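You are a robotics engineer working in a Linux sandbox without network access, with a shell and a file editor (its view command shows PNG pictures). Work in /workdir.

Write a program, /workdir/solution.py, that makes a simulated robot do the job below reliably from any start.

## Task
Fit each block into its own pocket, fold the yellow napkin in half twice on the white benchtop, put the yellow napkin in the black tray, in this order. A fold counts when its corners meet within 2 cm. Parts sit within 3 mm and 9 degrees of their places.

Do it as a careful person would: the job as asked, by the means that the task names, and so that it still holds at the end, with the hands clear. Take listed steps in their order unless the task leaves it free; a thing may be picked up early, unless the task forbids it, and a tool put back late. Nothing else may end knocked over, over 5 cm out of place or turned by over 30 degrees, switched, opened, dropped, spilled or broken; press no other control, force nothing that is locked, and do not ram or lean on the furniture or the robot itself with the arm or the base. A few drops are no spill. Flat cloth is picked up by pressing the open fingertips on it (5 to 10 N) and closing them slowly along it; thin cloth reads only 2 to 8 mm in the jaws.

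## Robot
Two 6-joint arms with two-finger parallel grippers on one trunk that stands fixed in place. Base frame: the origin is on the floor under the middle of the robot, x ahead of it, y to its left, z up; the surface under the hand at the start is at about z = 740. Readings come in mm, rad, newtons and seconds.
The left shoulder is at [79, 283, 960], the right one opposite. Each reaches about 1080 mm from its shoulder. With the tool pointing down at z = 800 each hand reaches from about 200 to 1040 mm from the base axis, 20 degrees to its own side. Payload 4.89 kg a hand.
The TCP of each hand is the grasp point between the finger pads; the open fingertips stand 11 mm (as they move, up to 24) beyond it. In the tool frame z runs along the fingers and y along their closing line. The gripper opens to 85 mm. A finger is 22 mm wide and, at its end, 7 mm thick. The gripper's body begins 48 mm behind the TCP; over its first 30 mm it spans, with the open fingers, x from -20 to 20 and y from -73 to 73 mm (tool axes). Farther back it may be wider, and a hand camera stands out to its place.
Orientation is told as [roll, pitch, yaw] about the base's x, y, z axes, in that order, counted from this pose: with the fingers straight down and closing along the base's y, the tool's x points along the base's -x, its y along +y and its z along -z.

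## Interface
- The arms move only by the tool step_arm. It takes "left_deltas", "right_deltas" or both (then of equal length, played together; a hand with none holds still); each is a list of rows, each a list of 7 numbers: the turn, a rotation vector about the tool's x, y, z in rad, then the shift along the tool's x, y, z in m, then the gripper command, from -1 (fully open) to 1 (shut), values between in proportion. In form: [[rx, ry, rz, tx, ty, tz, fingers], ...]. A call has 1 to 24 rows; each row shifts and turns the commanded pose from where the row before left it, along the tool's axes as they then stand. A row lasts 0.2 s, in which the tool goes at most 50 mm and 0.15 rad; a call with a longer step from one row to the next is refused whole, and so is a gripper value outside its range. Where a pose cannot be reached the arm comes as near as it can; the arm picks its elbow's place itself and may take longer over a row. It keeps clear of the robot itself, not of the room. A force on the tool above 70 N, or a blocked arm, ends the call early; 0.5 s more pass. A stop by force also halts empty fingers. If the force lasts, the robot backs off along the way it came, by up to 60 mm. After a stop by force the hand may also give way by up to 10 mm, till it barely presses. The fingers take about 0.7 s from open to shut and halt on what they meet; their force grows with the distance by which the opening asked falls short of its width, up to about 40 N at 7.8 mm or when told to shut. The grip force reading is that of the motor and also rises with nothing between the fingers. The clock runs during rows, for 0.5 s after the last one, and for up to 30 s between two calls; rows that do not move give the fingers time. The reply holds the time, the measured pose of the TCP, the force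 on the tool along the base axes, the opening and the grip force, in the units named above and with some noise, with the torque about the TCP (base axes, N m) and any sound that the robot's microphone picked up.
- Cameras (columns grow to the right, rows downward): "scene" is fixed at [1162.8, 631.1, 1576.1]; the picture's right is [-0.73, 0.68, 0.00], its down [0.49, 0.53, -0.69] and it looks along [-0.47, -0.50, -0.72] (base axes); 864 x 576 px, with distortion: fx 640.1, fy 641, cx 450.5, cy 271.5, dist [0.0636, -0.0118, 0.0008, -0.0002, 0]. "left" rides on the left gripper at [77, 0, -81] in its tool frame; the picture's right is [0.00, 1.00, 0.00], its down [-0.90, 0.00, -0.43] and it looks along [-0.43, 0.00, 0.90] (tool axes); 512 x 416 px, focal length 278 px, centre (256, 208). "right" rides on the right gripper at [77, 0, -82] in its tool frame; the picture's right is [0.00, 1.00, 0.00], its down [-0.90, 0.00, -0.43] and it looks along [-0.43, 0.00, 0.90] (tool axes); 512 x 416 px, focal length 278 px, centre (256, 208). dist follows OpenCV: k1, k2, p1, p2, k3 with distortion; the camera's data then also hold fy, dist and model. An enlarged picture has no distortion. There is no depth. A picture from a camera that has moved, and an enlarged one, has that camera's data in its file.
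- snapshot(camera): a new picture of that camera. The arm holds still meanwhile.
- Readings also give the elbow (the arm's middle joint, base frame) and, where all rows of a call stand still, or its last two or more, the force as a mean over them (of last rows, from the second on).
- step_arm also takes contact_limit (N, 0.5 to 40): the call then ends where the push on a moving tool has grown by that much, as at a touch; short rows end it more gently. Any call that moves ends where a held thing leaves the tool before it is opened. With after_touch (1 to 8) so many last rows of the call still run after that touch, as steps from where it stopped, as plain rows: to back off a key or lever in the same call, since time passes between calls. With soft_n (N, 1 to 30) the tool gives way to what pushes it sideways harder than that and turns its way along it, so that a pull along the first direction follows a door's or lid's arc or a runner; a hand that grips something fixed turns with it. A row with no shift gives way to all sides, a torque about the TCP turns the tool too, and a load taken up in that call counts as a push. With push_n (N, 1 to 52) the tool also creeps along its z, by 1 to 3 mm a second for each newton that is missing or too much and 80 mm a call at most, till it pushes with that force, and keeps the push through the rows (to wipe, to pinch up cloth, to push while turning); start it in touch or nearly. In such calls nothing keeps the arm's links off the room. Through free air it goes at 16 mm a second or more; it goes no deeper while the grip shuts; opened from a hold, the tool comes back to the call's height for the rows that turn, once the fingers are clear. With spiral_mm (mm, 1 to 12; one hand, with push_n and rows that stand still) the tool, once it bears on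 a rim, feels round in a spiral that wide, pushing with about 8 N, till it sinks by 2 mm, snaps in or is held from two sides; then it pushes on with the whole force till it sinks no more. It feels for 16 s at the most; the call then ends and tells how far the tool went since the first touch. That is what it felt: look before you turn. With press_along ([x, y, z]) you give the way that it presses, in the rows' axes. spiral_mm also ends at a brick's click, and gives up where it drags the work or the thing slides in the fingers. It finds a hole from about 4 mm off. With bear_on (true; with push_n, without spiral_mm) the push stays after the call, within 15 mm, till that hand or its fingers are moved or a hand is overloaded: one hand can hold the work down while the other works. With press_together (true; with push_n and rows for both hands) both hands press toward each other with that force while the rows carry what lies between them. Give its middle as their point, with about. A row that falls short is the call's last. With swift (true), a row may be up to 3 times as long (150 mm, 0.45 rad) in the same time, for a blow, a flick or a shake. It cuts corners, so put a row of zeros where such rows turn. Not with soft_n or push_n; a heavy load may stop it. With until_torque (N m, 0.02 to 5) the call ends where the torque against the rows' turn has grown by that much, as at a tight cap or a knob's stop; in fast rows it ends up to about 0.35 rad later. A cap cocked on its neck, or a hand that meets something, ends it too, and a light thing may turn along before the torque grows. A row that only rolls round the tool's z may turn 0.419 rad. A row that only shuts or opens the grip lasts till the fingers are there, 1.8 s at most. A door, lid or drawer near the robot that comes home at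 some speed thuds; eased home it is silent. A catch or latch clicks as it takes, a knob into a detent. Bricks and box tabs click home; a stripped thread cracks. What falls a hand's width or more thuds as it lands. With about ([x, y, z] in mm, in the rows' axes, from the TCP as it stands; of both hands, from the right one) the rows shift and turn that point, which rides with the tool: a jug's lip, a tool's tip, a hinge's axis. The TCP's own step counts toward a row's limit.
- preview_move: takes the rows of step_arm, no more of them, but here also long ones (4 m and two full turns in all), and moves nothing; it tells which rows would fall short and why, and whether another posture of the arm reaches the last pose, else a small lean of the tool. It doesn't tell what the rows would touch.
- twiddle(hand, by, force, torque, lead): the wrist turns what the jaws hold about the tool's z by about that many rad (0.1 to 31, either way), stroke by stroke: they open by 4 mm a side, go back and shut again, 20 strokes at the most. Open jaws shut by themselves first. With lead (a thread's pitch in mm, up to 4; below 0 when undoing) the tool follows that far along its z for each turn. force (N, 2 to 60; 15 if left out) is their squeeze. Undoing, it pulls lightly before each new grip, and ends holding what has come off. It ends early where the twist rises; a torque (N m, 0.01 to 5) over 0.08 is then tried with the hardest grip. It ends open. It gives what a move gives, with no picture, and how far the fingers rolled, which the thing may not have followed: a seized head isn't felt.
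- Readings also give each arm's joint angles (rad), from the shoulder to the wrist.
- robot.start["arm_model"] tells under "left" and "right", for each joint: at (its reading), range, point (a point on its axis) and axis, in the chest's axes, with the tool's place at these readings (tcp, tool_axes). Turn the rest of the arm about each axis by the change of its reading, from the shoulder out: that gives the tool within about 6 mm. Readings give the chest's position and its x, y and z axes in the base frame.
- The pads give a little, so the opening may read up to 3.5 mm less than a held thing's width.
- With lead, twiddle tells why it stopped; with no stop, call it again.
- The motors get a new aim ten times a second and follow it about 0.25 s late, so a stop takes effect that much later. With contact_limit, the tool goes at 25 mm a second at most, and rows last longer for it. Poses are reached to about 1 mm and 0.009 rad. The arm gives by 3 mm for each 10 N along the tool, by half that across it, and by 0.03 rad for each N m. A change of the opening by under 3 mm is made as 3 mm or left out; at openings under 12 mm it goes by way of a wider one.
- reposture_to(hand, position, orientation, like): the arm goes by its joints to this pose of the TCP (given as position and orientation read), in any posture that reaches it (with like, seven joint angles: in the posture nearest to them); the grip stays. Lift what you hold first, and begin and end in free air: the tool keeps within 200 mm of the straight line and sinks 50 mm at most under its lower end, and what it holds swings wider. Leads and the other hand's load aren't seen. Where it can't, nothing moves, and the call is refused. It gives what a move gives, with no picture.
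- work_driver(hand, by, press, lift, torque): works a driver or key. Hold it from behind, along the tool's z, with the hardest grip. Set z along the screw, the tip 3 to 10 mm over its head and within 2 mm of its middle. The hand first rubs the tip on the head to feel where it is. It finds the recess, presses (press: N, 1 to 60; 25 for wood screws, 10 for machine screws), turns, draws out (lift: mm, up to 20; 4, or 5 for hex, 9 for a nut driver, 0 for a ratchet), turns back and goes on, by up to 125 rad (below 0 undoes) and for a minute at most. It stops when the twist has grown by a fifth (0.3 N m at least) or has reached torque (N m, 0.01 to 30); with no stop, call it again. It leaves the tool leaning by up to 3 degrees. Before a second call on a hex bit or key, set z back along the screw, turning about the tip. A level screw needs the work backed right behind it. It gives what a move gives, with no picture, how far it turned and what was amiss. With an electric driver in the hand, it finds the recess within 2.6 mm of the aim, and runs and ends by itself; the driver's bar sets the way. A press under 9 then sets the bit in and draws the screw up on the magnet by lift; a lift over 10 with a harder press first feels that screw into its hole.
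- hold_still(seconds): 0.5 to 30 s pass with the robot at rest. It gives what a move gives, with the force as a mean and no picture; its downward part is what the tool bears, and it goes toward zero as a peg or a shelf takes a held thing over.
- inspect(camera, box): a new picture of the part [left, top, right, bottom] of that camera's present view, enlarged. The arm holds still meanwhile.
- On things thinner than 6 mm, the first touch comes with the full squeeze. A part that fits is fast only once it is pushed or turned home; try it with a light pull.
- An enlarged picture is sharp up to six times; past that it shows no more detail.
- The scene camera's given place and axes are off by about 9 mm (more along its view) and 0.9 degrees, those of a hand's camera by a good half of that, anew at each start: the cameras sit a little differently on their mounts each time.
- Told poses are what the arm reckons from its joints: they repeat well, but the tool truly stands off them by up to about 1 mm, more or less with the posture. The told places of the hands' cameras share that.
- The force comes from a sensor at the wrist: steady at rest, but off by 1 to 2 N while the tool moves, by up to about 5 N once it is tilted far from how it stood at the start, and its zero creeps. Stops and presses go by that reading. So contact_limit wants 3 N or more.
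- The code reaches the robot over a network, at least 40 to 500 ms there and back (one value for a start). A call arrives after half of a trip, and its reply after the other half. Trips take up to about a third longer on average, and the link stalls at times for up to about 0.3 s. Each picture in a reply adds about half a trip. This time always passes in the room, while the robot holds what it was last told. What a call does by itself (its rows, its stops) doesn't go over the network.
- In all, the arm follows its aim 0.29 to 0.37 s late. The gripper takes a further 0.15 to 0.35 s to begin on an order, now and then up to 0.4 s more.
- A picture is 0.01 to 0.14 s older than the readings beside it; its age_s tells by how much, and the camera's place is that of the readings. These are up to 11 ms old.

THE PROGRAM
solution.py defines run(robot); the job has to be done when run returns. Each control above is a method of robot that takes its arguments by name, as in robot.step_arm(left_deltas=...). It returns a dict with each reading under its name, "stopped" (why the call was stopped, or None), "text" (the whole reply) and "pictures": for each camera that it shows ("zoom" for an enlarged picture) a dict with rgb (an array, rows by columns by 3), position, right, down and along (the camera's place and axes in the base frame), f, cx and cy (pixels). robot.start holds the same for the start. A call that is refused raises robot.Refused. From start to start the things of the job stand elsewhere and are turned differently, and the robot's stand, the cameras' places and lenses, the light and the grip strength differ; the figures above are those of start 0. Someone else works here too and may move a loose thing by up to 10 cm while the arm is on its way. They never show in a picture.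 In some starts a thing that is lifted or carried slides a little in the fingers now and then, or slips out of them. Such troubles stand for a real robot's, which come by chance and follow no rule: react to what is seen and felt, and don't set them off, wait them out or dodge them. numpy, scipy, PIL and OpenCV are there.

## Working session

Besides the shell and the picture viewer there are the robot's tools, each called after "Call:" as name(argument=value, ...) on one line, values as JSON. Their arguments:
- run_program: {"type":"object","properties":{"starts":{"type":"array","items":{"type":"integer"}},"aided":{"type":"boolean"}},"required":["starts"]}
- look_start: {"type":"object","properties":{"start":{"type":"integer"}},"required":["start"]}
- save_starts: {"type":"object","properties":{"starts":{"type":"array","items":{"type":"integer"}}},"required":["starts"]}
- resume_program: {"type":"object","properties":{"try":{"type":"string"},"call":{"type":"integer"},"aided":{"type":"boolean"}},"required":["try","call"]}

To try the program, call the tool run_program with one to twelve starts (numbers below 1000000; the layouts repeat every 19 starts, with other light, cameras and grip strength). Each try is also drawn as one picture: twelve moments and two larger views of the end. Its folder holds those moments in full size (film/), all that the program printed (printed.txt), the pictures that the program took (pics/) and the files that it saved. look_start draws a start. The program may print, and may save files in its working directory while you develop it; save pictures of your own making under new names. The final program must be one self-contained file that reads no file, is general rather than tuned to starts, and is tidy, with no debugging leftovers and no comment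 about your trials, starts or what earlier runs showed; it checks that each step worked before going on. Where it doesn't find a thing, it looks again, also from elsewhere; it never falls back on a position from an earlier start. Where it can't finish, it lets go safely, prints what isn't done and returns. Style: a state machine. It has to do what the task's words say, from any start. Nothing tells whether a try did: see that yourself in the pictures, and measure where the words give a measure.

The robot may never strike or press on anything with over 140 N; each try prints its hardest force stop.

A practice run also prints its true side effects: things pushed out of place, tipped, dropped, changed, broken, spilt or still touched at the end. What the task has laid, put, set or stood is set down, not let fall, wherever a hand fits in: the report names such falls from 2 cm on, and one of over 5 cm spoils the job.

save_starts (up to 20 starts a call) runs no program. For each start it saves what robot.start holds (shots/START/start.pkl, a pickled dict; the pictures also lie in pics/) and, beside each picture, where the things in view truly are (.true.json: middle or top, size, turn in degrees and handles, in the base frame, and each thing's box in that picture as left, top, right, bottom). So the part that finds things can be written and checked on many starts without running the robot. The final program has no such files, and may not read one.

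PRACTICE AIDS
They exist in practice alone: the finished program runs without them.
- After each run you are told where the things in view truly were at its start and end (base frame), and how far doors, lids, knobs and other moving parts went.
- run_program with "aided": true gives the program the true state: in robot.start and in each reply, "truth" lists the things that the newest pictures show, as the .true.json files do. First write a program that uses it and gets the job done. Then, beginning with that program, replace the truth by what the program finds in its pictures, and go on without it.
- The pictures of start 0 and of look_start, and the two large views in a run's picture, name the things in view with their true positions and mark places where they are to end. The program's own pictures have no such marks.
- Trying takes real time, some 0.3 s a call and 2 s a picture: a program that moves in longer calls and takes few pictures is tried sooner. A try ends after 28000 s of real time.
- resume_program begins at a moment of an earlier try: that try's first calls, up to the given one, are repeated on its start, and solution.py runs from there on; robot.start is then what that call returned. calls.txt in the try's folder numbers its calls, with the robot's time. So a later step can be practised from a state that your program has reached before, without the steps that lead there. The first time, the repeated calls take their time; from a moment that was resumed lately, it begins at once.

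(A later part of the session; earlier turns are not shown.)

View /workdir/v/a.png

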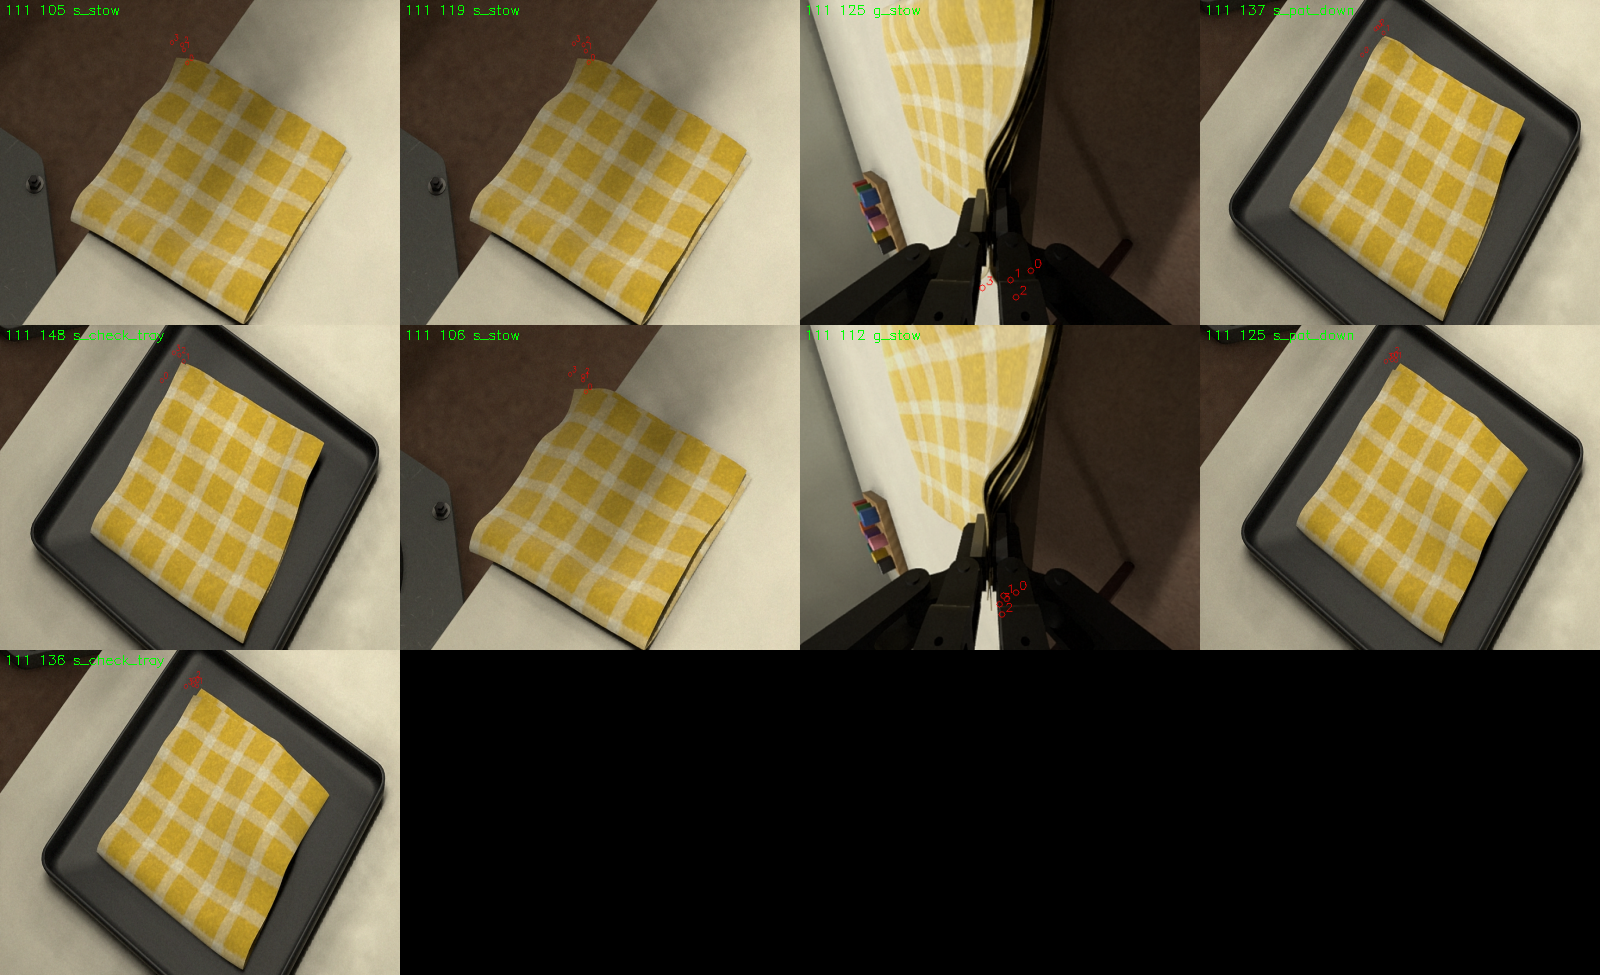

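```bash
cd /workdir && wc -l src/*.py && cat mk.sh && cat dev/b1.py && cat dev/hooks.py dev/tail.py
```

```text
   507 src/p1_core.py
    78 src/p2_parts.py
   346 src/p3_sight.py
   103 src/p4_grips.py
   346 src/p5_napkin_sight.py
   218 src/p6_survey.py
   184 src/p7_blocks.py
   610 src/p8_napkin.py
   325 src/p9_job.py
  2717 total
#!/bin/bash
cd /workdir; cat src/p*.py dev/hooks.py "$@" dev/tail.py > solution.py; python3 -m py_compile solution.py && python3 dev/smoke.py
LIMIT=3300
def _mx():
    O=own(); return length(O[:,None]-O).max()
def _half():
    O=own(); return min(max(length(O[0]-O[1]),length(O[2]-O[3])),max(length(O[0]-O[3]),length(O[1]-O[2])))
_c1,_c2,_c3=Job.check_half,Job.check_quarter,Job.check_tray
def c1(self):
    r=_c1(self); log('CHECK half',r.name,'%.0f'%_half()); return r
def c2(self):
    r=_c2(self); log('CHECK quarter',r.name,'%.0f'%_mx(),'fur %.0f'%self.sheet.cloth.furrows()); return r
def c3(self):
    r=_c3(self); log('CHECK tray',r.name,'%.0f'%_mx(),'fur %.0f'%self.sheet.cloth.furrows()); return r
Job.check_half,Job.check_quarter,Job.check_tray=c1,c2,c3
def _lim(name):
    f=getattr(Job,name)
    def g(self):
        if _time.time()-_T0>LIMIT: log('TIME'); VISITS_ALLOWED[State.LOOK_AT_NAPKIN]=0; return State.LOOK_AT_NAPKIN
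        return f(self)
    setattr(Job,name,g)
_lim('spread'); _lim('shake_out')
# ---- dev hooks
import builtins as _b, traceback as _tbk, pickle as _pk, time as _time, os as _os
_LOG=open('log.txt','w'); _T0=_time.time(); _N=[0]; _TRUTH={}; _NOW=[0.0]
def log(*a):
    _b.print('[%d %.0fs/%.0f]'%(_N[0],_NOW[0],_time.time()-_T0),*[np.round(x,2).tolist() if isinstance(x,(np.ndarray,float,np.floating)) else x for x in a],file=_LOG,flush=True)
def _note(r):
    for t in r.get('truth',[]) or []: _TRUTH[t['name']]=t
_call=Rig.call
def _logged(self,control,**kw):
    _N[0]+=1
    r=_call(self,control,**kw); _note(r); _NOW[0]=r.get('t') or _NOW[0]
    if control not in('snapshot','inspect'):
        arms=[a for a in self.arms if a.name+'_deltas' in kw]
        extra=[l for l in r['text'].split('\n') if not l.startswith(('t:','left_','right_','chest','left joints','right joints'))]
        log(' ',control,max([len(v) for k,v in kw.items() if k.endswith('deltas')]+[0]),{k:v for k,v in kw.items() if not k.endswith('deltas')} or '',
            *['%s p%s a%s f%s t%.2f w%.1f'%(a.name[0],a.pose.p.tolist(),tool_angles(a.pose).round(3).tolist(),a.force.round(1).tolist(),a.torque[0],a.opening) for a in arms],*[e[:200] for e in extra])
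    else:
        name=list(r['pictures'])[0]; d=dict(r['pictures'][name]); 
        d['rgb']=cv2.imencode('.png',d['rgb'])[1]
        _os.makedirs('k',exist_ok=True)
        _pk.dump(dict(data=d,camera=kw['camera'],truth=r.get('truth'),reply={k:v for k,v in self.reply.items() if k not in('pictures','text','truth')},
                      fix={a.name:(a.fix.p,a.fix.R) for a in self.arms},mount={a.name:(a.mount.p,a.mount.R) for a in self.arms},tag=_TAG[0],tint=_SC[0].tints.get(kw['camera']) if _SC[0] else None),open('k/%03d.pkl'%_N[0],'wb'))
        log('  pic',kw['camera'],_TAG[0])
    return r
_TAG=['']
Rig.call=_logged
_init=Rig.__init__
def _init2(self,robot):
    _init(self,robot); _note(robot.start); log('begin',_time.strftime('%H:%M:%S'))
Rig.__init__=_init2
def print(*a): log('PRINT',*a)
def _tb(sh):
    t=_TRUTH.get(sh.name+' block')
    if not t: return None
    R=turn(np.radians(t['yaw'])); c=(sh.section.max(0)+sh.section.min(0))/2
    return Frame(np.array(t['centre'])-R@at_height(c,0),R)
_SC=[None]
def _wrapstate(name):
    f=getattr(Job,name)
    def g(self):
        _SC[0]=self.scene; _TAG[0]=name; h=self.block_hand
        log('STATE',name,h.shape.name if h.shape and 'block' in name else '')
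        r=f(self)
        if name=='choose_block' and r is State.TAKE_BLOCK: log('GRIP',h.shape.name,'pocket' if h.for_pocket else 'STAGE','w',h.grip.width,'cost',h.grip.cost,np.degrees(tool_angles(h.grip.hold)).round())
        if name=='find_blocks': log('FOUND',len(self.scene.seated),{s.name[:4]:(round(float(length(f.p-_tb(s).p)),1) if _tb(s) else '?') for s,f in self.scene.loose.items()})
        return r
    setattr(Job,name,g)
for _s in State:
    if hasattr(Job,_s.name.lower()): _wrapstate(_s.name.lower())
_ch=BlockHand.check_hold
def _ch2(self,p,c):
    e=self.held(); old=self.hold; _ch(self,p,c); t=_tb(self.shape)
    log('HOLD',self.shape.name,'CHANGED' if self.hold is not old else 'kept','now-exp',self.held().p-e.p,np.degrees(rotvec_of(self.held().R@e.R.T)).round(),'true-exp',(t.p-e.p) if t else '',_TRUTH.get(self.shape.name+' block',{}).get('tilt'))
BlockHand.check_hold=_ch2
_tr=Scene.track
def _tr2(self,shape,least):
    f=self.loose[shape]; r=_tr(self,shape,least); t=_tb(shape)
    log('TRACK',shape.name,least,'LOST' if r is None else 'ok','true-last',(t.p-f.p) if t else '', 'true-seen',(t.p-r.p) if t and r else ''); return r
Scene.track=_tr2
def nap(): return _TRUTH['yellow napkin']
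def own(): return np.array(nap()['own_corners'])
def lognap(tag):
    n=nap(); O=own(); log('NAP',tag,np.int32(O).tolist(),'open',n['lies_open'],'top',n['top_z'])
def gaps(tag):
    O=own(); D=length(O[:,None]-O); log('GAPS',tag,np.int32(D[np.triu_indices(4,1)]).tolist(),'MAX %.0f'%D.max(),np.int32(np.round(O[1:]-O[0])).tolist() if D.max()<80 else '')
_sn=Job.see_napkin
def _sn2(self,*a):
    s=_sn(self,*a); c=s.cloth; aided='yellow napkin' in _TRUTH
    if aided: lognap(_TAG[0])
    log('CLOTH area',c.area/340**2,'sides',np.int32(length(s.sides)),'misfit %.0f'%s.misfit,'hems',[(int(h.span),sum(h.cornered)) for h in c.hems[:4]])
    try:
        if c.area>0.7*340**2: log('LACKS',[np.int32(np.round(s.weave(k,5).lacks[:,0])).tolist() for k in range(4)],[bool(s.open_from(k)) for k in range(4)])
        if _TAG[0]=='check_half':
            log('MISMATCH %.1f'%s.mismatch(s.side_facing(self.hems_way)))
        if _TAG[0]=='check_tray': log('TRAY',np.int32(self.scene.tray.local(at_height(s.corners,740))[:,:2]).tolist(),np.int32(np.array(nap()['corners'])-[*_TRUTH['kit tray']['top'][:2],740]).tolist() if aided else '')
    except Exception as e: log('ERR',repr(e))
    if _TAG[0].startswith(('check','stow','fold_tw','pat_d')):
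        if aided: gaps(_TAG[0])
        O=own()[:,:2] if aided else s.corners
        if _TAG[0]=='check_half': O=s.corners
        t=_TAG[0]; _TAG[0]='s_'+t; self.rig.overview(prism(np.vstack([s.corners+25,s.corners-25]),740,770)); _TAG[0]=t
    return s
Job.see_napkin=_sn2
def glance(H,tag):
    t=_TAG[0]; _TAG[0]=tag; P=np.array([tip_of(a)[:2] for a in H.holds]); z=max(tip_of(a)[2] for a in H.holds)
    H.rig.overview(prism(np.vstack([P+90,P-90]),740,z+20)); _TAG[0]=t
    if 'yellow napkin' in _TRUTH: lognap(tag)
_pi=NapkinHands.pinch
def _pi2(self,g,*f):
    log('PINCH line %.2f cost %.2f'%(g.line-ACROSS,g.cost),*[(a.name[0],g.places[a].round().tolist(),np.round(h,2).tolist(),'corner at %.0f'%length(own()[:,:2]-g.places[a]).min() if 'yellow napkin' in _TRUTH else '') for a,h in g.holds.items()])
    try: _pi(self,g,*f)
    finally: log('PINCHED',[a.opening for a in g.holds])
    if False:
        t=_TAG[0]; _TAG[0]='p_'+t
        for a in g.holds:
            p=tip_of(a); y=a.pose.R[:,1]; self.rig.view(a,np.array([p+70*y,p-70*y,p+UP*30,p-UP*20]))
        _TAG[0]=t
NapkinHands.pinch=_pi2
_sf=NapkinHands.take_edge
def _sf2(self,ledge,least):
    arm=self.rig.right
    try: return _sf(self,ledge,least)
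    finally:
        log('FACES',arm.name,arm.opening,'pitch %.2f'%arm.pose.lean,ledge.p[:2].round())
        t=_TAG[0]; _TAG[0]='g_'+t; self.rig.view(arm); _TAG[0]=t
NapkinHands.take_edge=_sf2
_ha=NapkinHands.hang
def _ha2(self,here,start):
    _ha(self,here,start)
    if _TAG[0]!='spread': glance(self,'h_'+_TAG[0])
NapkinHands.hang=_ha2
_dt=NapkinHands.draw_taut
def _dt2(self,*s):
    r=_dt(self,*s); log('TAUT',r); return r
NapkinHands.draw_taut=_dt2

_tu=NapkinHands.tug
def _tu2(self,g,puller,by):
    log('TUG by %.0f'%by,puller.name[0],*[(a.name[0],g.places[a].round().tolist(),np.round(h,2).tolist()) for a,h in g.holds.items()]); _tu(self,g,puller,by)
NapkinHands.tug=_tu2
_sm=Job.smooth
def _sm2(self):
    log('SLACK',[[int(s.amount) for s in g] for g in self.sheet.slacks()]); return _sm(self)
Job.smooth=_sm2
_fe=Job.far_end
def _fe2(self,inland,depth):
    f=self.sheet.end(inland); log('FAR',f.p[:2],'over',-self.ledge.local(f.carry((-depth,0,0)))[0],'yaw',f.yaw); return _fe(self,inland,depth)
Job.far_end=_fe2
_ir=NapkinHands.iron
def _ir2(self,c,o,level=0.0,press=True):
    log('IRON',c,o,level,press); _ir(self,c,o,level,press)
NapkinHands.iron=_ir2
_run=run
def run(robot):
    try: _run(robot)
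    except Exception as e:
        log('CRASH',_tbk.format_exc()); _b.print('CRASH',repr(e)[:80])
```

```bash
cd /workdir && cat src/p9_job.py
```

```text
# ---------------------------------------------------------------- the job

class State(Enum):
    SURVEY = auto()
    FIND_BLOCKS = auto()
    CHOOSE_BLOCK = auto()
    TAKE_BLOCK = auto()
    FIT_BLOCK = auto()
    STAGE_BLOCK = auto()
    LOOK_AT_NAPKIN = auto()
    MAKE_ROOM = auto()
    SHAKE_OUT = auto()
    SPREAD = auto()
    SMOOTH = auto()
    IRON = auto()
    FOLD_ONCE = auto()
    CHECK_HALF = auto()
    TURN_HALF = auto()
    FOLD_TWICE = auto()
    CHECK_QUARTER = auto()
    SLIDE_TO_EDGE = auto()
    STOW = auto()
    PAT_DOWN = auto()
    CHECK_TRAY = auto()
    DONE = auto()


VISITS_ALLOWED = {
    State.SURVEY: 3, State.FIND_BLOCKS: 16, State.CHOOSE_BLOCK: 45, State.TAKE_BLOCK: 45, State.FIT_BLOCK: 25,
    State.STAGE_BLOCK: 12, State.LOOK_AT_NAPKIN: 160, State.MAKE_ROOM: 8, State.SHAKE_OUT: 12, State.SPREAD: 45,
    State.SMOOTH: 90, State.IRON: 18, State.FOLD_ONCE: 14, State.CHECK_HALF: 30, State.TURN_HALF: 20,
    State.FOLD_TWICE: 20, State.CHECK_QUARTER: 30, State.SLIDE_TO_EDGE: 12, State.STOW: 12, State.PAT_DOWN: 12,
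    State.CHECK_TRAY: 12,
}
AFTER_TROUBLE = {state: fresh_look for fresh_look, states in (
    (State.SURVEY, ()),
    (State.FIND_BLOCKS, (State.CHOOSE_BLOCK, State.TAKE_BLOCK, State.FIT_BLOCK, State.STAGE_BLOCK)),
    (State.LOOK_AT_NAPKIN, (State.MAKE_ROOM, State.SHAKE_OUT, State.SPREAD, State.SMOOTH, State.IRON, State.FOLD_ONCE)),
    (State.CHECK_HALF, (State.TURN_HALF, State.FOLD_TWICE)),
    (State.CHECK_QUARTER, (State.SLIDE_TO_EDGE, State.STOW)),
    (State.CHECK_TRAY, (State.PAT_DOWN,)),
) for state in (fresh_look, *states)}


class Job:
    """The state machine. Each state's method gives the next state, or raises Trouble."""

    def __init__(self, robot):
        self.rig = Rig(robot)
        self.scene = Scene(self.rig)
        self.block_hand = BlockHand(self.rig, self.scene)
        self.napkin_hands = NapkinHands(self.rig, self.scene)
        self.random = np.random.default_rng(0)
        self.napkin_hint = self.sheet = self.hems_way = self.pleat = self.ledge = self.tray_home = None
        self.loose_corners = None
        self.poor_spreads = self.turn_overs = 0
        self.tugs, self.flap_ways, self.tucks = [], [], []
        self.stowed = False
        self.visits = dict.fromkeys(State, 0)

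    def run(self, state=State.SURVEY):
        while state is not State.DONE:
            self.visits[state] += 1
            if self.visits[state] > VISITS_ALLOWED[state]:
                break
            try:
                state = getattr(self, state.name.lower())()
            except Trouble as trouble:
                print(f"{state.name}: {trouble}")
                self.free_hands()
                state = AFTER_TROUBLE[state]
        self.free_hands(for_good=True)
        self.report(state)

    def report(self, state):
        undone = [f"the {shape.name} block is not in its pocket" for shape in SHAPES if shape not in self.scene.seated]
        if not self.stowed:
            undone.append("the napkin is not in the tray, folded twice")
        print(f"Gave up at {state.name}: {'; '.join(undone)}." if undone else "Done.")

    def free_hands(self, for_good=False):
        """Set down whatever is held, and lift the hands clear."""
        hand = self.block_hand
        try:
            if hand.hold is not None and hand.arm.opening > 8:
                hand.set_aside()
            hand.hold = None
            self.napkin_hands.put_down()
            if for_good:
                for arm in self.rig.arms:
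                    self.rig.park(arm)
        except Trouble as trouble:
            print(f"letting go: {trouble}")

    def survey(self):
        scene = self.scene
        self.rig.park(self.rig.right)
        scene.find_board()
        scene.calibrate()
        scene.find_front()
        scene.find_napkin()
        if scene.tray is None:
            scene.find_tray()
        return State.FIND_BLOCKS

    def find_blocks(self):
        scene = self.scene
        self.rig.left.order = FULL_OPENING
        scene.loose = {}
        scene.check_pockets()
        if len(scene.seated) == len(SHAPES):
            return State.DONE if self.stowed else State.LOOK_AT_NAPKIN
        scene.find_blocks()
        return State.CHOOSE_BLOCK

    def choose_block(self):
        if not self.scene.loose:
            return State.FIND_BLOCKS
        self.block_hand.plan()
        return State.TAKE_BLOCK

    def take_block(self):
        hand = self.block_hand
        if hand.take():
            return State.FIT_BLOCK if hand.for_pocket else State.STAGE_BLOCK
        self.scene.refind(hand.shape)
        return State.CHOOSE_BLOCK if hand.shape in self.scene.loose else State.FIND_BLOCKS

    def fit_block(self):
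        hand = self.block_hand
        if not hand.fit():
            raise Trouble(f"the {hand.shape.name} block will not go into its pocket")
        return State.CHOOSE_BLOCK if hand.check_seated() else State.FIND_BLOCKS

    def stage_block(self):
        self.block_hand.set_down(self.block_hand.grip.goal)
        return State.CHOOSE_BLOCK

    def see_napkin(self, layers=1):
        self.rig.left.order = FULL_OPENING
        self.rig.park(self.rig.right)
        hint, self.napkin_hint = self.napkin_hint, None
        self.sheet = Sheet(self.scene.find_napkin(hint, layers))
        return self.sheet

    def look_at_napkin(self):
        sheet = self.see_napkin()
        if self.napkin_hands.lane()[1] < 8 and self.tray_home is None:
            return State.MAKE_ROOM
        open_share = sheet.cloth.area / NAPKIN_SIDE ** 2
        yielding = open_share > min(0.745 + 0.028 * len(self.tugs), 0.86)
        if yielding if self.tugs else sheet.nearly_flat():
            return State.SMOOTH
        self.poor_spreads = self.poor_spreads + 1 if open_share < 0.6 else 0
        return State.SHAKE_OUT if self.poor_spreads > 4 else State.SPREAD

    def make_room(self):
        self.tray_home = self.scene.tray.p[1]
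        self.napkin_hands.shift_tray(-min(42.0, 2 * (16 - self.napkin_hands.lane()[1])))
        return State.LOOK_AT_NAPKIN

    def shake_out(self):
        cloth, hands = self.scene.napkin, self.napkin_hands
        spots = sorted(pinch_spots(self.scene), key=lambda spot: -spot.cornered - spot.worth - self.random.random())
        inner = [spot.place + 10 * unit(cloth.middle - spot.place) for spot in spots]
        if self.hems_way is not None:
            inner.sort(key=lambda place: -place @ (self.hems_way - left_of(self.hems_way)))
        self.napkin_hint, self.poor_spreads, self.hems_way, self.tugs = hands.lane()[0], 0, None, []
        hands.shake_out(inner + [cloth.middle])
        return State.LOOK_AT_NAPKIN

    def spread(self):
        scene, hands = self.scene, self.napkin_hands
        doubt = min(4 + 2 * self.visits[State.SPREAD], 25)
        tucks, self.tucks = self.tucks, []
        pairs = spreading_pairs(scene, tucks or hands.let_go_at.values(), self.random, doubt)
        plan = hands.plan_spread(pairs, turn_over=bool(tucks))
        if plan is None:
            return State.SHAKE_OUT
        self.napkin_hint, self.hems_way, self.tugs, self.flap_ways = hands.lane()[0], None, [], []
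        hands.spread(*plan)
        self.pleat = np.mean(list(hands.let_go_at.values()), 0)
        return State.LOOK_AT_NAPKIN

    def smooth(self):
        """Draw out the pleats that the spreading has left, and then square the weave.
        A flap doesn't yield to that: it takes a new spreading."""
        hands, pleat = self.napkin_hands, self.sheet.middle if self.pleat is None else self.pleat
        edges, diagonals = self.sheet.slacks()
        for last in self.tugs[-1:]:
            same = min(edges + diagonals, key=lambda slack: length(slack.ends.mean(0) - last.ends.mean(0))
                       - 200 * abs(slack.way @ last.way))
            if last.amount > 14 and same.amount > 0.8 * last.amount:
                self.flap_ways.append(last.way)
        edge, diagonal = (max(slacks, key=lambda slack: slack.amount) for slacks in (edges, diagonals))
        due = [slack for slack in edges if slack.amount >= 8 + len(self.tugs)]
        if not due and diagonal.amount < 4 + len(self.tugs) / 2:
            return State.IRON
        due = [slack for slack in due or [diagonal] if all(abs(slack.way @ way) < 0.9 for way in self.flap_ways)]
        if not due or len(self.tugs) >= 8:
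            return State.IRON if edge.amount < 16 and diagonal.amount < 9 else State.SPREAD
        slack = max(due, key=lambda slack: slack.amount)
        by = min(slack.amount + 6, 105)
        self.tugs.append(slack)
        plan = hands.plan_tug(sorted(slack.ends, key=lambda end: -length(end - pleat)), by)
        if not plan:
            return State.SPREAD
        hands.tug(*plan, by)
        return State.LOOK_AT_NAPKIN

    def iron(self):
        """Brush out dog-ears and press the corners flat. A dog-ear that stays is tucked under,
        so the napkin is turned over."""
        ears = self.sheet.dog_ears()
        for corner, out in ears:
            self.napkin_hands.iron(corner, out, press=False)
        if ears and self.see_napkin().dog_ears() and self.turn_overs < 4:
            self.tucks = [corner for corner, _ in self.sheet.dog_ears()]
            self.turn_overs += 1
            return State.SPREAD
        for corner, out in self.sheet.tips():
            self.napkin_hands.iron(corner, out)
        self.see_napkin()
        return State.FOLD_ONCE

    def fold_once(self):
        sheet, hands, plans = self.sheet, self.napkin_hands, []
        for side, on_top in product(range(4), (True, False)):
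            weave = sheet.open_from(side)
            if weave:
                ends = sheet.fold_ends(weave)
                grasp = hands.plan_fold(*(ends[::-1] if on_top else ends))
                if grasp:
                    lack = weave.lacks[:, int(not on_top)].max()
                    cost = grasp.cost + 0.2 * abs(wrap(grasp.line - ACROSS)) + 0.05 * lack
                    plans.append((cost, grasp))
        if not plans:
            return State.SPREAD
        self.napkin_hint, self.hems_way = hands.halving_stations(0)[-1].middle - (NAPKIN_SIDE / 5, 0), towards(np.pi)
        hands.fold(min(plans, key=lambda plan: plan[0])[1])
        return State.CHECK_HALF

    def see_folded(self, layers):
        """See the folded napkin; gives the side at which its hems lie on each other."""
        side = self.see_napkin(layers).side_facing(self.hems_way)
        self.hems_way = self.sheet.outward(side)
        return side

    def check_half(self):
        hems = self.see_folded(2)
        patience = self.visits[State.FOLD_ONCE] // 3
        sized = self.sheet.measures(HALF_LENGTH, QUARTER_SIDE + 1, (11 + patience, 7 + patience), hems)
        neat = sized and self.sheet.misfit < 11
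        return State.TURN_HALF if neat and self.sheet.mismatch(hems) < 11 + 2 * patience else State.SPREAD

    def bring_to_ledge(self, inland, depth):
        """Slide the folded napkin till it overhangs a ledge, with the edge that now faces some way as its far end."""
        hands = self.napkin_hands
        self.ledge = hands.find_ledge(self.sheet.middle[1], depth)
        self.rig.park(self.rig.left)
        self.napkin_hint = self.ledge.carry((depth / 2, 0, 0))
        angle = hands.slide_to(self.ledge, self.sheet.end(inland), depth)
        self.hems_way = turn(angle)[:2, :2] @ self.hems_way

    def far_end(self, inland, depth):
        """The frame of the folded napkin's far end if its near end overhangs the ledge as it should, or else None."""
        far = self.sheet.end(inland)
        near = self.ledge.local(far.carry((-depth, 0, 0)))
        return far if abs(near[0] + OVERHANGS[depth]) < 5 and abs(wrap(far.yaw - self.ledge.yaw)) < 0.1 else None

    def turn_half(self):
        self.bring_to_ledge(-left_of(self.hems_way), HALF_LENGTH)
        return State.FOLD_TWICE

    def fold_twice(self):
        hems = self.see_folded(2)
        if not self.sheet.measures(HALF_LENGTH - 15, QUARTER_SIDE, (25, 15), hems):
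            return State.SPREAD
        far = self.far_end(-left_of(self.hems_way), HALF_LENGTH)
        if far is None:
            return State.TURN_HALF
        self.rig.park(self.rig.left)
        self.napkin_hint = far.carry((-QUARTER_SIDE / 2, 0, 0))
        self.napkin_hands.fold_over(self.ledge, far)
        return State.CHECK_QUARTER

    def check_quarter(self):
        self.see_folded(4)
        tolerance = 9 + self.visits[State.FOLD_ONCE] // 3
        neat = self.sheet.measures(QUARTER_SIDE, QUARTER_SIDE, tolerance) and self.sheet.misfit < tolerance + 2
        return State.SLIDE_TO_EDGE if neat and self.sheet.cloth.furrows() < 40 else State.SHAKE_OUT

    def slide_to_edge(self):
        self.bring_to_ledge(-self.hems_way, QUARTER_SIDE)
        if self.tray_home is not None:
            self.napkin_hands.shift_tray(self.tray_home - self.scene.tray.p[1])
            self.tray_home = None
        return State.STOW

    def stow(self):
        self.see_folded(4)
        far = self.far_end(-self.hems_way, QUARTER_SIDE)
        if far is None:
            return State.SLIDE_TO_EDGE
        self.rig.park(self.rig.left)
        self.loose_corners = self.napkin_hands.stow(self.ledge, far)
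        self.napkin_hint = self.scene.tray.p[:2]
        return State.PAT_DOWN

    def pat_down(self):
        corner, out = min(self.see_napkin(4).tips(), key=lambda tip: length(tip[0] - self.loose_corners))
        self.rig.park(self.rig.left)
        self.napkin_hands.iron(corner, out, TRAY_FLOOR + 5)
        return State.CHECK_TRAY

    def check_tray(self):
        cloth = self.see_napkin(4).cloth
        beyond = outside_by(TRAY_OUTLINE, self.scene.tray.local(at_height(cloth.outline, BENCH_Z))[:, :2]).max()
        sized = self.sheet.measures(QUARTER_SIDE + 3, QUARTER_SIDE + 3, 18, skew=0.2)
        self.stowed = beyond < 5 and sized and cloth.furrows() < 60
        return State.FIND_BLOCKS if self.stowed else State.SHAKE_OUT


def run(robot):
    Job(robot).run()
```

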